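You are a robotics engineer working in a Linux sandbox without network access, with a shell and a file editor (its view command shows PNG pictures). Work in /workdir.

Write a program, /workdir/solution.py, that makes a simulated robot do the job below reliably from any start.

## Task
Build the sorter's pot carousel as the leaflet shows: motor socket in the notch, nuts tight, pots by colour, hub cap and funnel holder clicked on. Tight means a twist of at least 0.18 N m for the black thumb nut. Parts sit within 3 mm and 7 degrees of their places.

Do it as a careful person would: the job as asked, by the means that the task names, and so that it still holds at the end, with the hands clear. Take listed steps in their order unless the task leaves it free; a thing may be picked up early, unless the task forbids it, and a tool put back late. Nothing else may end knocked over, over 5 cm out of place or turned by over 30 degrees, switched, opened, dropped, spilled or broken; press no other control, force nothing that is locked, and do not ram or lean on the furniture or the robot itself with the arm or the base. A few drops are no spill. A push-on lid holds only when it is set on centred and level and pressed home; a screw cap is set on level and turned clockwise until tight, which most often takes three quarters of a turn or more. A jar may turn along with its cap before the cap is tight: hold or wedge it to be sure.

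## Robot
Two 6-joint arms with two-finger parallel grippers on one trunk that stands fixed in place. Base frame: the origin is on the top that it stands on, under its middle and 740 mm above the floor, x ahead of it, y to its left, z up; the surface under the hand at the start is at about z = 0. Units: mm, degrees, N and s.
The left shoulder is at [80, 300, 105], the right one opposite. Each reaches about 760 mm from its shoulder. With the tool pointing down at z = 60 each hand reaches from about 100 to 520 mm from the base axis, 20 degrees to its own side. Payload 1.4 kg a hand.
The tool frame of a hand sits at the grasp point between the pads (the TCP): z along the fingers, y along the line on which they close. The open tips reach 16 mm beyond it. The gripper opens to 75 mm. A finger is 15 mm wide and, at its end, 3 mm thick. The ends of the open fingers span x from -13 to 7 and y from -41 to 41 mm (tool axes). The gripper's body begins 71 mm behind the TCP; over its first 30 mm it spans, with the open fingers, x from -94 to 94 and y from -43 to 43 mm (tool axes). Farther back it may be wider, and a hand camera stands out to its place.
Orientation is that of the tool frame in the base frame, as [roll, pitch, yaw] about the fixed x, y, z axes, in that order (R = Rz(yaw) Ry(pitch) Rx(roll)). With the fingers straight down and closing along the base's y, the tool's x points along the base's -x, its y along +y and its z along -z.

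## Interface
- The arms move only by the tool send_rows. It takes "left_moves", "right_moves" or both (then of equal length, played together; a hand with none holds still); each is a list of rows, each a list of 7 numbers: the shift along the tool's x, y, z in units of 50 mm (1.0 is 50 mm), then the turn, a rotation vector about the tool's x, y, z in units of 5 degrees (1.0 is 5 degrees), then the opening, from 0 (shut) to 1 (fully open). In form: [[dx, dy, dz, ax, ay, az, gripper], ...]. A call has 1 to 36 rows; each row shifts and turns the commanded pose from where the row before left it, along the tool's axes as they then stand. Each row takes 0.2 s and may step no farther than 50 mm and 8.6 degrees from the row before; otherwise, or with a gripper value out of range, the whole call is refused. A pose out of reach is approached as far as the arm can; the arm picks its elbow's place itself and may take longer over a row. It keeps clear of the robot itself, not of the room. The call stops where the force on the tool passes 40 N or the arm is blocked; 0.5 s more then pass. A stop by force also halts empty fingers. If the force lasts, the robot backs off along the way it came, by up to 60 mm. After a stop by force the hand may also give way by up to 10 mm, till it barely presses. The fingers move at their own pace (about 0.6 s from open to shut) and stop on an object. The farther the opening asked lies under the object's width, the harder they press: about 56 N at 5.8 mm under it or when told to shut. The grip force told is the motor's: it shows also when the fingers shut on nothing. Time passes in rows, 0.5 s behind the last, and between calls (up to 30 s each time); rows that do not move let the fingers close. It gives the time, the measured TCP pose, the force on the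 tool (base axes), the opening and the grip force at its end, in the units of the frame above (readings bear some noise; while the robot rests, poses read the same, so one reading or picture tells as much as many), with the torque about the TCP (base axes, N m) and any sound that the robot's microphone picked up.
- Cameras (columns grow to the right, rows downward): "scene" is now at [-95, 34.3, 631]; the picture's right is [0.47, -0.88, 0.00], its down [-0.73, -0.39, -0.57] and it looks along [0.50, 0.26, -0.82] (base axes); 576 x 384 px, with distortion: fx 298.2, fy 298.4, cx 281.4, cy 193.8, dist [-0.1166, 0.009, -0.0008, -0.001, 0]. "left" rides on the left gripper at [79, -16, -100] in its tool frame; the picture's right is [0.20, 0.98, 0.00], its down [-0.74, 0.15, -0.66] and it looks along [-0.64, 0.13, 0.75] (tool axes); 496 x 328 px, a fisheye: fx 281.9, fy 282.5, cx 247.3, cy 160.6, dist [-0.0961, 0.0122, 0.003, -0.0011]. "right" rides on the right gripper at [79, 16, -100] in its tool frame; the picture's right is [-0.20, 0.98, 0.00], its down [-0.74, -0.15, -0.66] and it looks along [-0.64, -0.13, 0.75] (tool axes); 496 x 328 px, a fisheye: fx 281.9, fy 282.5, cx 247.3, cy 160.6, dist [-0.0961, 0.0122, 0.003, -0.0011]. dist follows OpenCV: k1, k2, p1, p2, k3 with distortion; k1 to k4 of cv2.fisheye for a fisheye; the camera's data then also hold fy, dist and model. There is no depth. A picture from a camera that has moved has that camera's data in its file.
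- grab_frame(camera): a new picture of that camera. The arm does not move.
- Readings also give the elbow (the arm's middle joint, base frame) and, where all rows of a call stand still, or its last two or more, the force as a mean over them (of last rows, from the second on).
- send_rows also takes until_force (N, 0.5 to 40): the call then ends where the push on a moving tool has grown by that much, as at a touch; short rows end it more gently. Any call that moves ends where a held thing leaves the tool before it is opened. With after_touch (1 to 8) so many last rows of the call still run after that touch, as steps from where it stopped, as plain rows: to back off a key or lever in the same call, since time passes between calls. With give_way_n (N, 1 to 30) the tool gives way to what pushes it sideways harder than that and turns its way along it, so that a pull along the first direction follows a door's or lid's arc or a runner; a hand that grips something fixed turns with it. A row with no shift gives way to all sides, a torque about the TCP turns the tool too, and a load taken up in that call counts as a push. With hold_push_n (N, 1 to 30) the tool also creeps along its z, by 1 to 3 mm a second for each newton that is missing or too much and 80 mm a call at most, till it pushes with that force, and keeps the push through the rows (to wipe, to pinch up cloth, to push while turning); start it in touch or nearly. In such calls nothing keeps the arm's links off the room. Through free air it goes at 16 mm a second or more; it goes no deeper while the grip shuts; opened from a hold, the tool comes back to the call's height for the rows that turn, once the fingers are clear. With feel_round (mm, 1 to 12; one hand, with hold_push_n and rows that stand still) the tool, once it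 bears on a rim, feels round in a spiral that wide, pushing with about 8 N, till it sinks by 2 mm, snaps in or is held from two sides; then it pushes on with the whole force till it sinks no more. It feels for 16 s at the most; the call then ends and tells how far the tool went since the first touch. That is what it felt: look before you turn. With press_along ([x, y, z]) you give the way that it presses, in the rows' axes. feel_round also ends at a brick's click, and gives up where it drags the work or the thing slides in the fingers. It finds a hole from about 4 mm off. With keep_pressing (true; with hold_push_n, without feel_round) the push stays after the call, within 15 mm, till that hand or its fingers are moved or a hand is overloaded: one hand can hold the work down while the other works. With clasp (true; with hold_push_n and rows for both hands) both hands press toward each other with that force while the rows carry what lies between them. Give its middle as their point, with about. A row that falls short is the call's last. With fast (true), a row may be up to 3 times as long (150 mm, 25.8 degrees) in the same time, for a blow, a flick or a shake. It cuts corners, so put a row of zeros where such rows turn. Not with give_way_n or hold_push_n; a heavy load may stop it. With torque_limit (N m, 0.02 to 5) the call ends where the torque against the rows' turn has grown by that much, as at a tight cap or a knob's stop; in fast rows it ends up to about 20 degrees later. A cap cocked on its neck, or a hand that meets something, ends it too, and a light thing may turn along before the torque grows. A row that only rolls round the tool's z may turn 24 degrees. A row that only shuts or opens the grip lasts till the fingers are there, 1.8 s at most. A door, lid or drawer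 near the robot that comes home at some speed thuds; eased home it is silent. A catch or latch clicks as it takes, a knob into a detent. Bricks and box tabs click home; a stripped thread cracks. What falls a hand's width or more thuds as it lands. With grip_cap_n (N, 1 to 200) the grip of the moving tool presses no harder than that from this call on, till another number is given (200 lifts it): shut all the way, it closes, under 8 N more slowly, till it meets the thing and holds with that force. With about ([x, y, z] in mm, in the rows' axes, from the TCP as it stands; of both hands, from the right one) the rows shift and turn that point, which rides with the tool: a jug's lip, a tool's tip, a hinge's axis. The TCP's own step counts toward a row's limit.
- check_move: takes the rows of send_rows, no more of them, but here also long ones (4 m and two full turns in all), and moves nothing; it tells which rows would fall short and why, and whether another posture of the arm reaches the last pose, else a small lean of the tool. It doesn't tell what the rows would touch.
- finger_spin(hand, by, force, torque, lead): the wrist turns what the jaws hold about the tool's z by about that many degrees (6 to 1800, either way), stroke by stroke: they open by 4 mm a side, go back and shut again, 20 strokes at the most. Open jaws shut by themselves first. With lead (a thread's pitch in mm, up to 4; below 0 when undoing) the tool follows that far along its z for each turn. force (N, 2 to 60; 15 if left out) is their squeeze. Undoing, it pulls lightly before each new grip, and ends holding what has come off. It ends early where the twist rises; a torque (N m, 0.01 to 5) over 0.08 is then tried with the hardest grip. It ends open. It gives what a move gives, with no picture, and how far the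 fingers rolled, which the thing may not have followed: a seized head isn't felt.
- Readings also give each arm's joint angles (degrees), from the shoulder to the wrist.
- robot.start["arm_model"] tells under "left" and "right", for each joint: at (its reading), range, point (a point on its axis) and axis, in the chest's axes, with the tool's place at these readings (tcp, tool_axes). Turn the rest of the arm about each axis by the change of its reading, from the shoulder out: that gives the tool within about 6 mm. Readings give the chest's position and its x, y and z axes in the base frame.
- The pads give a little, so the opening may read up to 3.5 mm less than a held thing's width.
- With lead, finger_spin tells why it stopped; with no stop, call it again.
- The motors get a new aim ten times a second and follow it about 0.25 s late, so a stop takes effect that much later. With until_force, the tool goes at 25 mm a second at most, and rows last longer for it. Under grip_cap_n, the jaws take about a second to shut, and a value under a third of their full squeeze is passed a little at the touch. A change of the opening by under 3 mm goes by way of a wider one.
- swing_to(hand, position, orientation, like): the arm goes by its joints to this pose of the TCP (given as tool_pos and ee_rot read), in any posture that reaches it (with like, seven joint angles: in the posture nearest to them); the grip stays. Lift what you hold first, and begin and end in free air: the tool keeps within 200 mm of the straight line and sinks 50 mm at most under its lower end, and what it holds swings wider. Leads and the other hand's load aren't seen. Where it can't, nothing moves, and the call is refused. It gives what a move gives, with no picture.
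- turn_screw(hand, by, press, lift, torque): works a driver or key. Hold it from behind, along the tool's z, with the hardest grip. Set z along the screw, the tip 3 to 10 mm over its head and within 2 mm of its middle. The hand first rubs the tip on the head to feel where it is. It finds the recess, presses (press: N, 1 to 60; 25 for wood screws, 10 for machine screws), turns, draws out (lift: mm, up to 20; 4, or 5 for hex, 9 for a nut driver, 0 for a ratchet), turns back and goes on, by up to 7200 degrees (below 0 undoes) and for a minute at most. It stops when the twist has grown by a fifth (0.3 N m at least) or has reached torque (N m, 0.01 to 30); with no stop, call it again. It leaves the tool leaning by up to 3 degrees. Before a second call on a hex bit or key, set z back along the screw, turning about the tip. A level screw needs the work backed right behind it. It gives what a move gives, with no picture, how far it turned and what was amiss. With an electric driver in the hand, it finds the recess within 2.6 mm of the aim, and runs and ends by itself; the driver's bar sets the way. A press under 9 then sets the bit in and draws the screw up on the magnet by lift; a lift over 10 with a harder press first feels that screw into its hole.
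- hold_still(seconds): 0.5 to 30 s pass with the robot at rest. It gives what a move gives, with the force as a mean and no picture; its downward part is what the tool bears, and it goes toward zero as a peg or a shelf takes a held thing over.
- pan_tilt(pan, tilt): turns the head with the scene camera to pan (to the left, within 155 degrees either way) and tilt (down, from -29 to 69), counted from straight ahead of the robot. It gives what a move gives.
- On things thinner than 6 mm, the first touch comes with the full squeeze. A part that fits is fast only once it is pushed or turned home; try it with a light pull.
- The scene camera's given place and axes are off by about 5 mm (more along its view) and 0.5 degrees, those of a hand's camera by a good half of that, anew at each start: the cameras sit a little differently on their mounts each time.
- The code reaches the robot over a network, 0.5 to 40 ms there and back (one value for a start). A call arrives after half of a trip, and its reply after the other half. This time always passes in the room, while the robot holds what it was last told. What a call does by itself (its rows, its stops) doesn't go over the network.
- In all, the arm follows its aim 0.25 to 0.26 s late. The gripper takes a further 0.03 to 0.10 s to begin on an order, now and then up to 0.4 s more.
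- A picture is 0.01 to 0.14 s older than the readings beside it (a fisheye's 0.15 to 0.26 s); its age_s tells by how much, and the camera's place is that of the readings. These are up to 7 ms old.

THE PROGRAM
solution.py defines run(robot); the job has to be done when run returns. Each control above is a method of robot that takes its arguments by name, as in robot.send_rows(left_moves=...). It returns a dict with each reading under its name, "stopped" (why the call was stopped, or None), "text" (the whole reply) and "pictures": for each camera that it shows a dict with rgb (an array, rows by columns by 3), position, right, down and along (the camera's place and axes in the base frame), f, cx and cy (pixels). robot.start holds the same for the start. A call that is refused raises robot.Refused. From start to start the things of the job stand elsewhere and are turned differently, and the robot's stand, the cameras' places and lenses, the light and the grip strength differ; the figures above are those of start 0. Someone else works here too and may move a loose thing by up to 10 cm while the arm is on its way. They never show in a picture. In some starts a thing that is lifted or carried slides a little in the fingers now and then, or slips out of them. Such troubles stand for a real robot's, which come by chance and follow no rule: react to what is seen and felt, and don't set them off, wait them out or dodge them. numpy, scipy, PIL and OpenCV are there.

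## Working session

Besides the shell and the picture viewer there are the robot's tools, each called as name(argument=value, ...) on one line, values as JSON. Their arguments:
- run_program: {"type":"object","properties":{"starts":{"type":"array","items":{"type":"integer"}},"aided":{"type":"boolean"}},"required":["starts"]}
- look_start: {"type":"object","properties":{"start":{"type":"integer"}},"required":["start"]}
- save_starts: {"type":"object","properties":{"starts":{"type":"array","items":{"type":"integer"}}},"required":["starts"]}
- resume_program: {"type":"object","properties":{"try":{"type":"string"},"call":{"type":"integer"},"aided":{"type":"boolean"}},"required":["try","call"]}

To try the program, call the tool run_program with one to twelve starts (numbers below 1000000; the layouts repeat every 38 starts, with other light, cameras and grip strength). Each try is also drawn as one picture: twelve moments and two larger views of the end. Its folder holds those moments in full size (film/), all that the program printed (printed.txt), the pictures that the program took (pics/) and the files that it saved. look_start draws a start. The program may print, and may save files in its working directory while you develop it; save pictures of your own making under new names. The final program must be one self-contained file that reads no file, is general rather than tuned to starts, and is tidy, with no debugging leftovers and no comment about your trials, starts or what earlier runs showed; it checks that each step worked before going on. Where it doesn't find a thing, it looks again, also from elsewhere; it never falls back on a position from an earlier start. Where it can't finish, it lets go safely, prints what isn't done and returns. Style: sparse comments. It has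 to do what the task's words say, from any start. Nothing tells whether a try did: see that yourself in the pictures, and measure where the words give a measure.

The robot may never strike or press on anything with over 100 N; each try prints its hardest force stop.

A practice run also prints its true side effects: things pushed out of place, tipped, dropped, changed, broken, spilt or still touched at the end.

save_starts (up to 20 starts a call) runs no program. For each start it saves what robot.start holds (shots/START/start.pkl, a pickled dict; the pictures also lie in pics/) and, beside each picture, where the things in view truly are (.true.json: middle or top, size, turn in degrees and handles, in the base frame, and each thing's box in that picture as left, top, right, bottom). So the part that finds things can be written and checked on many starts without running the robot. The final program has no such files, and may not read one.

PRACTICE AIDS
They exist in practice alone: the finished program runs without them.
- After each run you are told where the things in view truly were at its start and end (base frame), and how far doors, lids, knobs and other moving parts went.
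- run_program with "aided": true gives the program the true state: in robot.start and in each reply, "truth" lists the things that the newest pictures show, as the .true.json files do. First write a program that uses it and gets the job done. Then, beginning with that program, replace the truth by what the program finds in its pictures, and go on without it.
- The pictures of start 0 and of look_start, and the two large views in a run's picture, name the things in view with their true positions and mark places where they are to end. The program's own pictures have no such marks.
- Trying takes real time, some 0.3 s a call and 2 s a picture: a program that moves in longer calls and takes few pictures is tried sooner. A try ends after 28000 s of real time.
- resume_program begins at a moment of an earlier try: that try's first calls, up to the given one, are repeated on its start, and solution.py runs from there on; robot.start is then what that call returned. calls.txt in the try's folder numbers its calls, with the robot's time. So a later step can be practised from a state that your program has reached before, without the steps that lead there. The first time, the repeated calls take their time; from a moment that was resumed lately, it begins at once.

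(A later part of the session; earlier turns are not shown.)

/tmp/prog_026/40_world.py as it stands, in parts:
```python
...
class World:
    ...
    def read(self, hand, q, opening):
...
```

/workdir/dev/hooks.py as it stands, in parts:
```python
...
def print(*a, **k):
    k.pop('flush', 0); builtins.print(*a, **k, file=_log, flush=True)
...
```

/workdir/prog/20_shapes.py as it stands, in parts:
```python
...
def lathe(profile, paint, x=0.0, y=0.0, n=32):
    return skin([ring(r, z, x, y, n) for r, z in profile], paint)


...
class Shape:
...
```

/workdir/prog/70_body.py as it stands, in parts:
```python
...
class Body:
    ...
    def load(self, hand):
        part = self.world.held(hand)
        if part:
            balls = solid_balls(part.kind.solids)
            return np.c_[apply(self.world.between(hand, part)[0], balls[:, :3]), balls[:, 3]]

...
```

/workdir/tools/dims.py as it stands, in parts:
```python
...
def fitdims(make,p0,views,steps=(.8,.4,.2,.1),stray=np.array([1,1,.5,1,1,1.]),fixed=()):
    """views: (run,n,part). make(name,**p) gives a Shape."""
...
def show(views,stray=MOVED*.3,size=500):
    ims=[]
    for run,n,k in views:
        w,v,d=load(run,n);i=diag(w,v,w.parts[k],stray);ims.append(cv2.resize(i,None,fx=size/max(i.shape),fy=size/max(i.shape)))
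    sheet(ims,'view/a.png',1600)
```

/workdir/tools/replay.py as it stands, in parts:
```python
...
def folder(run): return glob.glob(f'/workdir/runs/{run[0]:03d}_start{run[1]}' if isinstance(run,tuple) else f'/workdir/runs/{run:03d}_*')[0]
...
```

```bash
cd /workdir; export OMP_NUM_THREADS=1 OPENBLAS_NUM_THREADS=1; sed -n '/CK 415 /,$p' runs/026_start66/log.txt | cut -c1-170 | grep -v "^\[.*press" | head -40; sed -n '/CK 238 /,/\[275\]/p' runs/026_start52/log.txt | cut -c1-170; grep -h released runs/026*/log.txt | awk '{print}' | sed 's/[][]/ /g' | awk '{m=sqrt($4*$4+$5*$5); t=sqrt($7*$7+$8*$8); if (m>1.3||$6>1||$6<-1||t>1.5||$3<0.6) print}'
```

```text
CK 415 red pot  t=924 cpu=86 real=1406
[415] leg red pot left False
  look 417 l base 0.60, REDPOT 0.82
  look 419 l base 0.94, REDPOT 0.81
  look 423 l REDPOT 0.84
[427] gripped 43.9 43
  look 429 l base 0.92, REDPOT 0.74
  look 431 l BASE 0.74, TURNTA 0.94, REDPOT 0.68, bluepo 0.68, yellow 0.76, greenp 0.80, cap 0.91
  look 433 l BASE 0.83, TURNTA 0.94, REDPOT 0.64, bluepo 0.75, yellow 0.78
  look 438 l BASE 0.79, TURNTA 0.87, REDPOT 0.68, bluepo 0.61, yellow 0.65
[438] gate 7.2 [0 0] [-1.28 -0.19  2.68  0.05  1.27 -0.16]
   TEXT 440 send_rows heard: pop
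   TEXT 442 send_rows heard: snap
  look 444 l BASE 0.85, turnta 0.92, REDPOT 0.70, bluepo 0.75, yellow 0.74
[444] released 0.7 [-0.63  0.46  2.65  0.7   2.41  0.17]
CK 444 holder  t=984 cpu=90 real=1504
[444] leg holder left False
  look 446 l base 0.97, HOLDER 0.99, funnel 0.85
  look 448 l HOLDER 0.96, funnel 0.84
  look 450 l HOLDER 0.97, funnel 0.90
[453] gripped 20.9 22
  look 455 l HOLDER 0.98, funnel 0.84
  look 457 l BASE 0.78, HOLDER 0.98, turnta 0.99, redpot 0.79, bluepo 0.81, yellow 0.82, greenp 0.92, cap 0.91
  look 459 l BASE 0.84, turnta 0.97, HOLDER 0.93, redpot 0.74, bluepo 0.80, yellow 0.69, greenp 0.78, cap 0.83
  look 462 l BASE 0.89, turnta 0.95, HOLDER 0.93, redpot 0.61, bluepo 0.79, yellow 0.69, greenp 0.76, cap 0.89
[462] gate 15.3 [0 0] [-0.24  0.15  9.52 -1.83  0.84 -0.25]
   TEXT 465 send_rows heard: snap
  look 469 l BASE 0.84, turnta 0.96, HOLDER 0.97, bluepo 0.72, yellow 0.74, greenp 0.79, cap 0.88
[469] released 0.97 [-0.09  0.35 -0.31  0.15  0.36  0.19]
CK 469 funnel  t=1027 cpu=92 real=1587
  look 472 r FUNNEL 0.81
  find funnel right [ 396. -151.   27.] yaw 4 tilt 0
[472] leg funnel left False
  look 476 l FUNNEL 0.74
  look 478 l FUNNEL 0.63
  find funnel left [ 399. -151.   26.] yaw 3 tilt 1
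  look 482 l FUNNEL 0.56
[486] gripped 46.3 48
  look 488 l FUNNEL 0.67
  look 490 l BASE 0.00, HOLDER 0.97, FUNNEL 0.67, yellow 0.83
CK 238 second nut  t=589 cpu=74 real=907
[238] leg second nut left False
  look 241 l holder 0.95, funnel 0.90, SECOND 0.88
  look 243 l holder 0.88, funnel 0.93, SECOND 0.85
  look 247 l funnel 0.87, SECOND 0.76
[248] gripped 24.3 25.5
  look 250 l holder 0.95, funnel 0.88, SECOND 0.57
  look 252 l BASE 0.85, plate 0.94, motor 0.72, firstn 0.97, SECOND 0.68, yellow 0.78
  look 254 l BASE 0.73, plate 0.87, motor 0.69, firstn 0.97, yellow 0.78, SECOND 0.73, cap 0.76
  look 259 l BASE 0.62, plate 0.85, motor 0.71, firstn 0.79, yellow 0.76, SECOND 0.69, cap 0.75
[259] gate 6.5 [0 0] [ 0.92  0.64  5.36  0.19 -0.23  0.11]
  look 264 l BASE 0.70, plate 0.90, motor 0.74, firstn 0.83, yellow 0.73, SECOND 0.73, cap 0.79
[264] gate 6.5 [0 0] [-0.26 -5.78  5.55 -0.93  0.2   0.2 ]
  look 269 l BASE 0.69, plate 0.89, motor 0.70, firstn 0.79, yellow 0.78, SECOND 0.62, cap 0.76
[269] gate 6.5 [0.56 0.57] [-0.44  1.07  5.27  0.17 -0.09 -0.31]
  look 274 l BASE 0.66, plate 0.92, motor 0.70, firstn 0.76, yellow 0.73, SECOND 0.59, cap 0.75
[274] gate 6.5 [-0.57  0.56] [ 0.03  1.24  5.24 -0.08 -0.05  0.07]
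  look 279 l BASE 0.69, plate 0.90, motor 0.74, firstn 0.70, yellow 0.71, SECOND 0.66, cap 0.79
[279] gate 6.5 [-0.56 -0.57] [-1.87 -2.23  5.3   0.17 -0.05  0.06]
  look 284 l BASE 0.82, plate 0.91, motor 0.74, firstn 0.78, yellow 0.78, SECOND 0.65, cap 0.75
[284] gate 6.5 [ 0.57 -0.56] [ 0.85 -2.47  4.86 -0.15 -0.26  0.13]
  look 289 l BASE 0.79, plate 0.93, motor 0.71, firstn 0.79, yellow 0.74, SECOND 0.63, cap 0.76
[289] gate 6.5 [-0.05  1.6 ] [-0.25  2.65  5.33  0.1   0.02 -0.1 ]
  look 294 l BASE 0.63, plate 0.92, motor 0.73, firstn 0.83, yellow 0.76, SECOND 0.61, cap 0.73
[294] gate 6.5 [-1.41  0.76] [-0.2   1.11  5.3   0.13  0.01  0.2 ]
  look 299 l BASE 0.79, plate 0.89, motor 0.74, firstn 0.76, yellow 0.73, SECOND 0.62, cap 0.79
[299] gate 6.5 [-1.36 -0.84] [-2.24 -1.66  5.45 -0.01  0.04  0.12]
  look 304 l BASE 0.79, plate 0.91, motor 0.73, firstn 0.73, yellow 0.76, SECOND 0.63, cap 0.74
[304] gate 6.5 [ 0.05 -1.6 ] [ 0.63 -2.55  4.77 -0.38 -0.22  0.13]
  look 309 l BASE 0.79, plate 0.92, motor 0.73, firstn 0.81, yellow 0.75, SECOND 0.63, cap 0.75
[309] gate 6.5 [ 1.41 -0.76] [ 0.67 -2.51  4.77 -0.34 -0.05  0.14]
  look 314 l BASE 0.73, plate 0.91, motor 0.71, firstn 0.99, yellow 0.78, SECOND 0.70, cap 0.77
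[314] gate 6.5 [1.36 0.84] [ 2.28  1.62  5.38  0.06 -0.18 -0.12]
[314] TROUBLE the second nut does not go in
  look 317 l base 0.82, plate 0.96, motor 0.81, SECOND 0.69
  look 322 l base 0.81, plate 0.92, motor 0.88, SECOND 0.75
[322] leg second nut left False
  look 325 l base 0.82, plate 0.96, SECOND 0.87
  look 327 l base 0.63, plate 0.98, SECOND 0.85
  look 329 l base 0.72, plate 0.95, SECOND 0.84
[330] gripped 24.6 25.5
  look 332 l base 0.62, plate 0.97, SECOND 0.80
  look 334 l BASE 0.92, plate 0.87, SECOND 0.83, yellow 0.85
  look 336 l BASE 0.88, plate 0.91, yellow 0.82, SECOND 0.88, cap 0.97
  look 339 l BASE 0.90, plate 0.92, motor 0.62, holder 0.82, yellow 0.84, SECOND 0.87, cap 0.90
[339] gate 6.5 [0 0] [-1.03  0.44  4.8   0.18 -0.04  0.14]
  look 344 l BASE 0.86, plate 0.91, holder 0.83, yellow 0.83, SECOND 0.87, cap 0.90
[344] gate 6.5 [0 0] [-1.05  0.37  4.91  0.15  0.25  0.25]
  look 349 l BASE 0.82, plate 0.91, motor 0.63, holder 0.82, yellow 0.82, SECOND 0.86, cap 0.87
[349] gate 6.5 [0.56 0.57] [-1.16  0.6   4.64  0.1   0.2  -0.03]
  look 354 l BASE 0.91, plate 0.91, holder 0.82, yellow 0.83, SECOND 0.86, cap 0.97
[354] gate 6.5 [-0.57  0.56] [-1.26  3.31  6.93  0.34  0.25  0.06]
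  look 359 l BASE 0.87, plate 0.93, yellow 0.83, SECOND 0.84, cap 0.89
[359] gate 6.5 [-0.56 -0.57] [ 0.31 -1.75  5.2  -0.47 -0.41 -0.08]
  look 364 l BASE 0.84, plate 0.96, motor 0.62, holder 0.81, yellow 0.85, SECOND 0.86, cap 0.86
[364] gate 6.5 [ 0.57 -0.56] [-1.2   0.36  4.59  0.08 -0.04  0.08]
  look 369 l BASE 0.86, plate 0.95, motor 0.64, holder 0.81, yellow 0.81, SECOND 0.86, cap 0.95
[369] gate 6.5 [-0.05  1.6 ] [-1.35  0.53  4.43 -0.25 -0.09 -0.32]
[370] started 12
  look 373 l BASE 0.71, plate 0.81, motor 0.69, SECOND 0.88, firstn 0.96
[373] released 0.88 [ -0.46   0.62  -0.82  -0.     0.1  -65.32]
[373] stroke left 142.5 142.5
  look 376 l BASE 0.77, plate 0.84, motor 0.77, SECOND 0.90, firstn 0.96
  look 378 l BASE 0.67, plate 0.79, motor 0.72, SECOND 0.89, yellow 0.93, firstn 0.92
  look 381 l base 0.68, plate 0.78, motor 0.70, SECOND 0.85, yellow 0.89, firstn 0.87
  look 383 l BASE 0.72, plate 0.79, motor 0.72, SECOND 0.84, yellow 0.88, firstn 0.84
[383] whirled 135.0 5.49 5.18 [343.28 171.23 172.86] [ 1.45  1.02  2.83 -0.42  0.07  0.29]
  look 385 l BASE 0.68, plate 0.76, motor 0.70, SECOND 0.83, yellow 0.85, firstn 0.83
[385] whirled 135.0 5.18 4.85 [343.73 170.92 173.03] [ 1.28 -0.67  2.38 -0.26 -0.12  0.38]
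  look 387 l BASE 0.72, plate 0.76, motor 0.69, SECOND 0.83, yellow 0.89, firstn 0.82
[387] whirled 135.0 4.85 4.47 [343.34 170.7  172.78] [ 0.34  0.48  2.95 -0.4  -0.18  0.22]
  look 389 l BASE 0.72, plate 0.78, motor 0.74, SECOND 0.83, yellow 0.85, firstn 0.86
[389] whirled 135.0 4.47 4.16 [343.06 170.57 172.7 ] [ 1.67  0.59  3.   -0.54 -0.1   0.24]
  look 391 l BASE 0.67, plate 0.78, motor 0.72, SECOND 0.82, yellow 0.87, firstn 0.85
[391] whirled 135.0 4.16 3.82 [343.31 170.59 172.75] [ 1.14  0.5   2.38 -0.55 -0.23  0.5 ]
  look 393 l BASE 0.72, plate 0.74, motor 0.69, SECOND 0.80, yellow 0.86, firstn 0.86
[393] whirled 135.0 3.82 3.42 [342.82 169.83 172.66] [-0.05 -0.76  2.69 -0.3  -0.1   0.22]
  look 395 l BASE 0.74, plate 0.79, motor 0.74, SECOND 0.83, yellow 0.83, firstn 0.82
[395] whirled 135.0 3.42 3.03 [343.08 170.22 172.67] [ 1.32  0.25  3.49 -0.39 -0.15  0.23]
  look 397 l BASE 0.72, plate 0.78, motor 0.76, SECOND 0.81, yellow 0.86, firstn 0.85
[397] whirled 135.0 3.03 2.66 [343.18 170.47 172.72] [ 1.34  0.84  3.46 -0.3  -0.12  0.15]
  look 399 l BASE 0.68, plate 0.77, motor 0.71, SECOND 0.83, yellow 0.85, firstn 0.85
[399] whirled 135.0 2.66 2.26 [342.84 169.86 172.51] [-0.17  0.21  3.3  -0.42 -0.17 -0.01]
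  look 401 l BASE 0.69, plate 0.76, motor 0.74, SECOND 0.80, yellow 0.86, firstn 0.85
[401] whirled 135.0 2.26 1.93 [342.78 169.94 172.6 ] [ 1.62 -0.81  3.68 -0.51 -0.12  0.17]
  look 403 l BASE 0.74, plate 0.76, motor 0.73, SECOND 0.81, yellow 0.81, firstn 0.86
[403] whirled 135.0 1.93 1.54 [343.65 170.21 172.94] [ 2.27  0.21  4.59 -0.29  0.07  0.68]
  look 405 l BASE 0.69, plate 0.76, motor 0.73, SECOND 0.76, yellow 0.85, firstn 0.87
[405] whirled 135.0 1.54 1.25 [343.45 169.97 172.89] [ 1.23 -0.9   3.84 -0.35  0.05  0.15]
  look 407 l BASE 0.74, plate 0.74, motor 0.72, SECOND 0.77, yellow 0.83, firstn 0.88
[407] whirled 135.0 1.25 0.8 [342.99 169.87 172.59] [ 1.21  0.15  3.75 -0.53  0.22 -0.37]
[408] turn 18 0.8 24.3 [0.22, -0.06, 0.2]
  look 410 l BASE 0.73, plate 0.78, motor 0.74, SECOND 0.75, yellow 0.86, firstn 0.84
[410] whirled 135.0 0.8 0.4 [342.72 169.89 172.55] [ 0.95 -0.41  3.25 -0.33  0.06  0.02]
[411] turn 18 0.4 24.6 [0.1, -0.07, 0.08]
  look 413 l BASE 0.71, plate 0.76, motor 0.70, SECOND 0.76, yellow 0.85, firstn 0.82
[413] whirled 135.0 0.4 0.1 [342.67 169.79 172.51] [ 1.73 -0.06  3.94 -0.26 -0.11  0.05]
   TEXT 414 send_rows stopped in row 10 (left hand): the torque grew by the amount asked; the commanded pose is now the measured one
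[414] turn 8 0.1 24.3 [-0.35, -0.47, -0.11]
  look 416 l BASE 0.70, plate 0.81, motor 0.72, SECOND 0.83, yellow 0.91, firstn 0.89
[416] whirled 60.0 0.1 0.01 [342.65 169.77 172.49] [ 0.99  2.15  3.24 -0.44 -0.2  -1.12]
   TEXT 419 send_rows stopped in row 15 (left hand): the torque grew by the amount asked; the commanded pose is now the measured one
[419] turn 13 0.01 24.3 [0.18, -0.07, -0.1]
  look 423 l BASE 0.88, plate 0.97, motor 0.64, yellow 0.83, SECOND 0.94, cap 0.93
[423] tight [-0.04 -0.01  0.08  0.   -0.01  0.  ]
CK 423 turntable  t=1013 cpu=94 real=1549
[423] leg turntable left False
  look 426 l base 0.92, TURNTA 0.81, yellow 0.71, cap 0.97
  look 428 l TURNTA 0.92, yellow 0.71, cap 0.99
  look 431 l TURNTA 0.93, yellow 0.75, cap 0.93
[432] gripped 33.0 34
  look 434 l TURNTA 0.92, yellow 0.78, cap 0.96
  look 436 l BASE 0.00, TURNTA 0.91, MOTOR 0.00, bluepo 0.82, yellow 0.85
  look 438 l BASE 0.00, TURNTA 0.86, MOTOR 0.00, bluepo 0.80, yellow 0.83
  look 441 l BASE 0.00, TURNTA 0.91, MOTOR 0.00, bluepo 0.71, yellow 0.82, cap 0.73
[441] gate 20 [0 0] [-0.06  0.2  13.79  0.41  1.27 -0.05]
[443] press 5.0 [0.81 0.27 0.46] False
  look 447 l BASE 0.00, TURNTA 0.95, bluepo 0.80, yellow 0.79
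[447] released 0.95 [ 0.27  0.14  1.02  0.11 -0.26  0.13]
CK 447 cap  t=1056 cpu=95 real=1613
[447] leg cap left False
  look 449 l yellow 0.85, CAP 0.84
  look 451 l yellow 0.84, CAP 0.92
  look 454 l yellow 0.75, CAP 0.90
[455] gripped 22.5 24
  look 457 l yellow 0.83, CAP 0.94
  look 459 l BASE 0.00, TURNTA 0.93, motor 0.73, CAP 0.55, yellow 0.85
  look 461 l BASE 0.00, TURNTA 0.94, motor 0.61, CAP 0.60, yellow 0.82
  look 464 l BASE 0.00, TURNTA 0.94, yellow 0.82, CAP 0.74
[464] gate 9 [0 0] [ 0.05 -0.02  2.81 -0.32  1.44  0.07]
[466] press 5.6 [ 0.   -0.27 -1.1 ] False
   TEXT 467 send_rows heard: snap
[467] press 11.2 [ 0.49 -0.06 -2.71] True
  look 471 l BASE 0.00, turnta 0.93, yellow 0.84, CAP 0.79
[471] released 0.79 [ 0.06 -0.05 -1.74 -0.08 -0.32  0.18]
CK 471 blue pot  t=1095 cpu=97 real=1681
[471] leg blue pot left False
  look 473 l base 0.71, turnta 0.87, BLUEPO 0.60, yellow 0.87, redpot 0.89
  find blue pot left [260. 332.  23.] yaw 1 tilt 0
  look 475 l base 0.71, turnta 0.80, plate 0.83, BLUEPO 0.56, yellow 0.84, redpot 0.89
  find blue pot left [261. 332.  22.] yaw 0 tilt 0
  look 479 l base 0.74, turnta 0.72, plate 0.73, BLUEPO 0.50, yellow 0.84, redpot 0.96
[483] gripped 43.5 43
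  look 485 l base 0.71, turnta 0.78, plate 0.78, BLUEPO 0.56, yellow 0.85, redpot 0.89
  look 487 l BASE 0.00, TURNTA 0.91, BLUEPO 0.59, yellow 0.85, cap 1.00
  look 489 l BASE 0.00, TURNTA 0.94, BLUEPO 0.57, yellow 0.80, cap 1.00
   TEXT 493 send_rows heard: pop
  look 494 l BASE 0.00, TURNTA 0.84, BLUEPO 0.59, cap 0.99, yellow 0.77
[494] gate 7.2 [0 0] [ 1.9   1.58  8.52  1.01 -0.34 -0.56]
   TEXT 495 send_rows heard: snap
   TEXT 498 send_rows heard: pop
  look 499 l BASE 0.00, TURNTA 0.93, BLUEPO 0.59, cap 0.99, yellow 0.80
[499] gate 7.2 [0 0] [-0.   -0.13  5.63  0.53  0.42  0.35]
   TEXT 500 send_rows heard: snap
   TEXT 503 send_rows heard: pop
  look 504 l BASE 0.00, TURNTA 0.82, BLUEPO 0.70, cap 1.00, yellow 0.77
[504] gate 7.2 [0.56 0.57] [-1.19  0.97  4.54  1.44  0.63  0.03]
   TEXT 505 send_rows heard: snap
   TEXT 508 send_rows heard: pop
  look 509 l BASE 0.00, TURNTA 0.87, BLUEPO 0.60, cap 0.99, yellow 0.79
[509] gate 7.2 [-0.57  0.56] [-0.4  -0.07  4.88  0.57  0.29 -0.03]
   TEXT 510 send_rows heard: snap
  look 514 l BASE 0.00, TURNTA 0.86, BLUEPO 0.80, yellow 0.79
[514] gate 7.2 [-0.56 -0.57] [-2.13 -1.11  3.59  0.03  0.8   0.56]
   TEXT 516 send_rows heard: pop
[516] press 5.0 [-1.1  -0.55  0.72] True
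   TEXT 518 send_rows heard: snap
  look 520 l BASE 0.00, turnta 0.76, BLUEPO 0.70, yellow 0.82, cap 0.99
[520] released 0.7 [-0.75  0.09  2.7   1.37 -0.93 -0.09]
CK 520 green pot  t=1196 cpu=102 real=1824
[520] leg green pot left False
  look 523 l GREENP 0.62, redpot 0.81
  find green pot left [105. 486.  19.] yaw -0 tilt 0
  look 525 l GREENP 0.51, redpot 0.81
  find green pot left [106. 494.  18.] yaw 0 tilt 0
  look 528 l GREENP 0.52, redpot 0.77
[530] gripped 43.2 43
  look 532 l GREENP 0.00, redpot 0.81
[532] slid?
  look 534 l BASE 0.00, TURNTA 0.95, GREENP 0.59, bluepo 0.81, yellow 0.81
  look 536 l BASE 0.00, TURNTA 0.87, GREENP 0.60, bluepo 0.75, cap 1.00, yellow 0.82
  look 541 l BASE 0.00, TURNTA 0.82, bluepo 0.77, GREENP 0.75, cap 0.97, yellow 0.83
[541] gate 7.2 [0 0] [ 0.16 -1.51  0.95 -0.82  0.25  0.11]
   TEXT 543 send_rows heard: pop
[543] press 5.0 [-0.27 -0.9  -1.57] False
   TEXT 545 send_rows heard: snap
  look 547 l BASE 0.00, turnta 0.83, bluepo 0.65, GREENP 0.75, cap 1.00, yellow 0.79
[547] released 0.75 [ 0.59 -0.2   0.55  0.79 -0.27  0.28]
CK 547 yellow pot  t=1247 cpu=106 real=1894
[547] leg yellow pot left False
  look 549 l turnta 0.83, YELLOW 0.87, greenp 0.75, redpot 0.82
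  look 551 l base 0.65, turnta 0.85, bluepo 0.66, YELLOW 0.88
  look 553 l base 0.78, turnta 0.83, YELLOW 0.86
[554] gripped 44.4 43
  look 556 l base 0.61, turnta 0.76, bluepo 0.71, YELLOW 0.88
  look 558 l BASE 0.00, TURNTA 0.89, YELLOW 0.87, greenp 0.77
  look 560 l BASE 0.00, TURNTA 0.84, YELLOW 0.86, bluepo 0.69, greenp 0.77, cap 0.99
  look 565 l BASE 0.00, TURNTA 0.86, YELLOW 0.83, bluepo 0.64, greenp 0.75, cap 0.99
[565] gate 7.2 [0 0] [-0.03 -1.24  5.26 -0.22  0.38 -0.23]
  look 570 l BASE 0.00, TURNTA 0.87, YELLOW 0.83, bluepo 0.65, greenp 0.73, cap 0.98
[570] gate 7.2 [0 0] [-0.43 -0.6   2.43 -0.32  1.   -0.5 ]
[572] press 5.0 [-0.13 -0.52  0.6 ] False
  look 576 l BASE 0.00, turnta 0.92, YELLOW 0.73, bluepo 0.76, greenp 0.76, cap 1.00
[576] released 0.73 [ 0.19  0.02  1.38  0.39 -1.43 -0.28]
CK 576 red pot  t=1302 cpu=109 real=1967
[576] leg red pot left False
  look 579 l REDPOT 0.73
  look 581 l REDPOT 0.74
  look 584 l REDPOT 0.67
[586] gripped 44.1 43
  look 588 l REDPOT 0.68
  look 590 l BASE 0.80, TURNTA 0.90, REDPOT 0.56, bluepo 0.74, yellow 0.67, greenp 0.82
  look 592 l BASE 0.55, TURNTA 0.85, REDPOT 0.54, greenp 0.74, cap 0.72
  look 597 l BASE 0.59, TURNTA 0.83, REDPOT 0.70, greenp 0.60, cap 0.69
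[597] gate 7.2 [0 0] [-1.2  -1.81  3.91 -0.85 -0.39 -2.16]
   TEXT 599 send_rows heard: pop
[599] press 5.0 [-0.66  0.66  0.45] False
   TEXT 601 send_rows heard: snap
  look 603 l BASE 0.66, turnta 0.84, REDPOT 0.71, yellow 0.63, greenp 0.75, cap 0.88
[603] released 0.71 [-0.05 -0.38  1.99  0.27 -0.36 -0.88]
CK 603 holder  t=1356 cpu=113 real=2032
[603] leg holder right True
  look 606 r HOLDER 0.97, funnel 0.91
  look 608 r HOLDER 0.95, funnel 0.87
  look 612 r HOLDER 0.98, funnel 0.89
[615] gripped 21.0 22
  look 617 r HOLDER 0.95, funnel 0.87
  look 619 r HOLDER 0.93
  look 624 r HOLDER 0.93
[624] leg holder left False
  look 628 l HOLDER 0.88
  look 630 l HOLDER 0.91
  look 633 l HOLDER 0.88
[634] gripped 21.3 22
  look 636 l HOLDER 0.80
[636] TROUBLE the holder cannot be set down as it is held
  look 639 l HOLDER 0.80
  look 644 l HOLDER 0.90
[644] leg holder left False
  look 646 l HOLDER 0.93
  look 648 l HOLDER 0.91
  look 651 l HOLDER 0.88
[652] gripped 21.3 22
  look 654 l HOLDER 0.83
  look 656 l BASE 0.76, turnta 0.90, HOLDER 0.83, redpot 0.74, yellow 0.67, bluepo 0.81, greenp 0.64, cap 0.90
  look 658 l BASE 0.68, turnta 0.86, HOLDER 0.86, redpot 0.63, bluepo 0.73, greenp 0.77
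  look 663 l BASE 0.85, turnta 0.77, HOLDER 0.87, redpot 0.68, greenp 0.67
[663] gate 15.3 [0 0] [ 0.34  0.57  7.01 -1.48 -3.3  -0.1 ]
[665] press 5.6 [-0.58  0.02  4.39] False
   TEXT 666 send_rows heard: snap
[666] press 11.2 [-0.67  0.01 -0.31] True
  look 670 l BASE 0.85, turnta 0.80, HOLDER 0.95, redpot 0.67, greenp 0.80, cap 0.84
[670] released 0.95 [-0.27  0.63 -0.18  0.31  0.67 -0.02]
CK 670 funnel  t=1486 cpu=121 real=2198
  look 673 r FUNNEL 0.86
  find funnel right [ 388. -247.   26.] yaw -0 tilt 0
[673] leg funnel left False
  look 677 l FUNNEL 0.69
  find funnel left [ 387. -246.   27.] yaw -6 tilt 1
  look 679 l FUNNEL 0.80
  look 681 l FUNNEL 0.72
[685] gripped 45.9 48
  look 687 l FUNNEL 0.84
  look 689 l BASE 0.00, turnta 0.89, HOLDER 0.93, FUNNEL 0.70, bluepo 0.89, greenp 0.71
  look 691 l BASE 0.00, turnta 0.91, HOLDER 0.91, FUNNEL 0.62, bluepo 0.75, greenp 0.64
  look 696 l BASE 0.00, turnta 0.85, HOLDER 0.90, FUNNEL 0.61, redpot 0.82, bluepo 0.63, greenp 0.63, cap 0.84
[696] gate 32 [0 0] [ 1.63 -0.17 21.72  0.36  2.5  -0.16]
[698] press 5.0 [-0.75  0.24 -1.7 ] False
  look 702 l BASE 0.00, turnta 0.87, holder 0.76, FUNNEL 0.66, redpot 0.79, bluepo 0.69, greenp 0.72
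[702] released 0.66 [-0.01  0.81 -2.11  1.14  1.95 -0.3 ]
CK 702 end  t=1557 cpu=125 real=2327
The carousel is built.
 48  released 0.59  -0.55 -0.37  0.6   0.02  0.01 -0.12 
 368  released 0.77  -0.21  0.39 -1.34 -0.28  0.01  0.04 
 399  released 0.72  -0.07  0.31  1.83  0.07  2.35  0.38 
 471  released 0.65  0.54 0.31 0.46 1.69 0.89 0.15 
 500  released 0.69  -0.91 -0.08  1.38  2.09  0.13 -0.09 
 589  released 0.66   0.27 -0.41 -0.33 -0.34 -1.92  0.02 
 965  released 0.98   0.36  0.43 -1.39  0.89 -0.62 -0.13 
 990  released 0.78   0.16  0.77  2.06  1.48 -0.36  0.21 
 1016  released 0.8  -0.11 -1.27  1.44  0.75  0.04 -0.46 
 1041  released 0.83  -0.53  0.02  1.3   0.73 -0.62 -0.27 
 1066  released 0.8  -0.1   0.17  1.49  0.85 -1.79  0.25 
 1099  released 0.5   2.22  2.52  0.97  1.87  2.03 -1.09 
 55  released 0.62   0.51 -0.32  2.15  0.23  0.16  0.31 
 447  released 0.95   0.27  0.14  1.02  0.11 -0.26  0.13 
 471  released 0.79   0.06 -0.05 -1.74 -0.08 -0.32  0.18 
 520  released 0.7  -0.75  0.09  2.7   1.37 -0.93 -0.09 
 576  released 0.73   0.19  0.02  1.38  0.39 -1.43 -0.28 
 603  released 0.71  -0.05 -0.38  1.99  0.27 -0.36 -0.88 
 702  released 0.66  -0.01  0.81 -2.11  1.14  1.95 -0.3  
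 52  released 0.73  -0.22 -0.11  1.34  0.05 -0.1   0.11 
 342  released 0.74  -0.45 -0.04 -1.51 -0.56 -0.01  0.06 
 370  released 0.79  -0.64 -0.07  1.83  0.95 -0.33 -0.08 
 416  released 0.69  -0.17 -0.95  2.46  0.4  -0.47  0.09 
 440  released 0.79  -0.78  0.48  2.74 -0.39 -0.92  0.82 
 561  released 0.63   0.64 -0.67 -1.4  -0.87  0.   -0.17 
 157  released 0.88    0.34   8.76  -4.36   0.19   0.1  -15.07 
 397  released 0.68  -0.43 -0.25 -1.03  0.02  0.01 -0.09 
 428  released 0.78  -0.33 -0.41  2.08  0.32 -1.67  0.26 
 456  released 0.81   0.13 -0.48  2.24  0.04 -0.58 -0.19 
 483  released 0.84  -1.02 -0.38  2.43  0.32 -0.17 -0.15 
 510  released 0.7   0.39 -0.52 -1.13 -1.29 -0.06 -0.35 
 570  released 0.62   0.59 -0.24 -1.36 -0.94 -0.78 -0.37 
 339  released 0.92  -0.05  0.34 -1.24 -0.05 -0.48  0.05 
 363  released 0.8   0.11 -0.73  1.81  1.29 -0.39  0.06 
 389  released 0.76   0.67 -0.4   1.6   0.24 -0.07  0.29 
 415  released 0.82  -0.17 -1.24  1.14 -0.4  -0.5  -0.03 
 444  released 0.7  -0.63  0.46  2.65  0.7   2.41  0.17 
 502  released 0.7   0.58 -0.9  -1.96 -1.2   0.09  0.07 
 45  released 0.7   0.45 -0.14  2.07  0.52  0.39  0.05 
 412  released 0.62   0.23 -0.16 -2.38 -0.27 -0.66 -0.37 
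 448  released 0.7   1.2   0.3   1.37  0.75 -1.41 -0.22 
 477  released 0.77  -0.39  0.23  1.65  1.39 -1.28 -0.22 
 504  released 0.67   0.16 -0.45  1.2  -0.22 -1.2   0.1  
 543  released 0.65   0.67 -0.38  1.31  0.31 -0.51  0.23 
```

```bash
cd /workdir; for d in runs/026* runs/025_start33; do echo -n "${d##*_}: "; grep -E "^CK|heard" $d/log.txt | sed -E 's/^CK [0-9]+ (...).*/|\1/; s/.*heard: ([a-z, ]*).*/\1/' | tr '\n' ' ' | sed 's/|mot.*|cap/|cap/'; echo; done
```

```text
start41: |cap snap |blu pop snap |gre pop snap |yel pop snap |red pop snap |hol snap |fun |end 
start45: |cap snap |blu |gre |yel |red |hol snap |fun 
start52: |cap snap |blu pop snap pop snap pop snap pop snap pop snap |gre pop snap |yel |red pop snap |hol snap |fun |end 
start54: |cap snap |blu |gre |yel |red |hol snap |fun |end 
start57: |cap snap |blu |gre |yel |red |hol snap |fun |end 
start62: |mot |pla |fir |sec thud  
start66: |cap snap |blu |gre |yel |red pop snap |hol snap |fun |end 
start69: |cap snap |blu |gre |yel |red |hol snap |fun |end 
start33: |cap snap |blu pop snap |gre pop snap |yel |red pop snap |hol snap |fun |end 
```

```bash
cd /workdir; export OMP_NUM_THREADS=1 OPENBLAS_NUM_THREADS=1; cat > /tmp/a.py <<'E'
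import os,re,json
exec(open('/workdir/tools/dims.py').read())
seen={}
for f in glob.glob('/workdir/shots/33/pics/*.true.json'):
    d=json.load(open(f)); d=d if isinstance(d,list) else d.get('things',d)
    for e in d: seen[e['name']]=(e['size'],e['foot_top_z'])
print({k:v for k,v in seen.items() if 'pot' in k or 'turn' in k or 'cap' in k or 'funnel' in k})
def make(k,rb,rt,h,wall,zc): c=k.split()[0]; return Shape([lathe([(0,0),(rb,0),(rt,h),(rt-wall,h),(0,zc)],c)])
V=[]
for s in (52,54,57,69,66):
    L=[l for l in open(folder((26,s))+'/log.txt') if l.startswith('  look')]
    for tag,k in (('YELLOW','yellow pot'),('GREENP','green pot'),('BLUEPO','blue pot')):
        ns=[int(l.split()[1]) for l in L if tag in l]
        V+=[((26,s),ns[1+(s+len(k))%3],k)]
print(len(V))
p=fitdims(make,dict(rb=19.8,rt=22.4,h=36,wall=2.2,zc=16),V,steps=(.6,.3,.15),fixed=('zc',),stray=np.array([1,1,.3,.3,.3,1.]))
import io,contextlib
with contextlib.redirect_stdout(io.StringIO()): show([((26,52),479,'blue pot'),((26,52),499,'blue pot'),((26,52),520,'blue pot'),((26,52),528,'green pot'),((26,52),570,'yellow pot'),((26,66),438,'red pot')],size=520)
E
python3 /tmp/a.py | cut -c1-400
```

```text
Traceback (most recent call last):
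  File "/tmp/a.py", line 6, in <module>
    for e in d: seen[e['name']]=(e['size'],e['foot_top_z'])
                                 ~^^^^^^^^
KeyError: 'size'
```

```bash
cd /workdir && ls && wc -l prog/*.py && cat mk
```

```text
dev
go
mk
pics
prog
runs
shots
solution.py
src
start0
tools
view
   168 prog/10_geom.py
   238 prog/20_shapes.py
   222 prog/30_view.py
   220 prog/40_world.py
   263 prog/45_find.py
   289 prog/50_plan.py
   108 prog/60_arm.py
   200 prog/70_body.py
   425 prog/80_job.py
  2133 total
#!/bin/bash
# ./mk  -> final ; ./mk NAME -> with dev hooks and dev/NAME.py
cd /workdir
if [ -z "$1" ]; then cat prog/*.py | grep -vE "^ *self\.(trace|mark)\(" > solution.py; else (cat prog/*.py dev/util.py; for n in "$@"; do echo; cat dev/$n.py; done) > solution.py; fi
python3 -c "import ast;ast.parse(open('solution.py').read())" && wc -l solution.py
```

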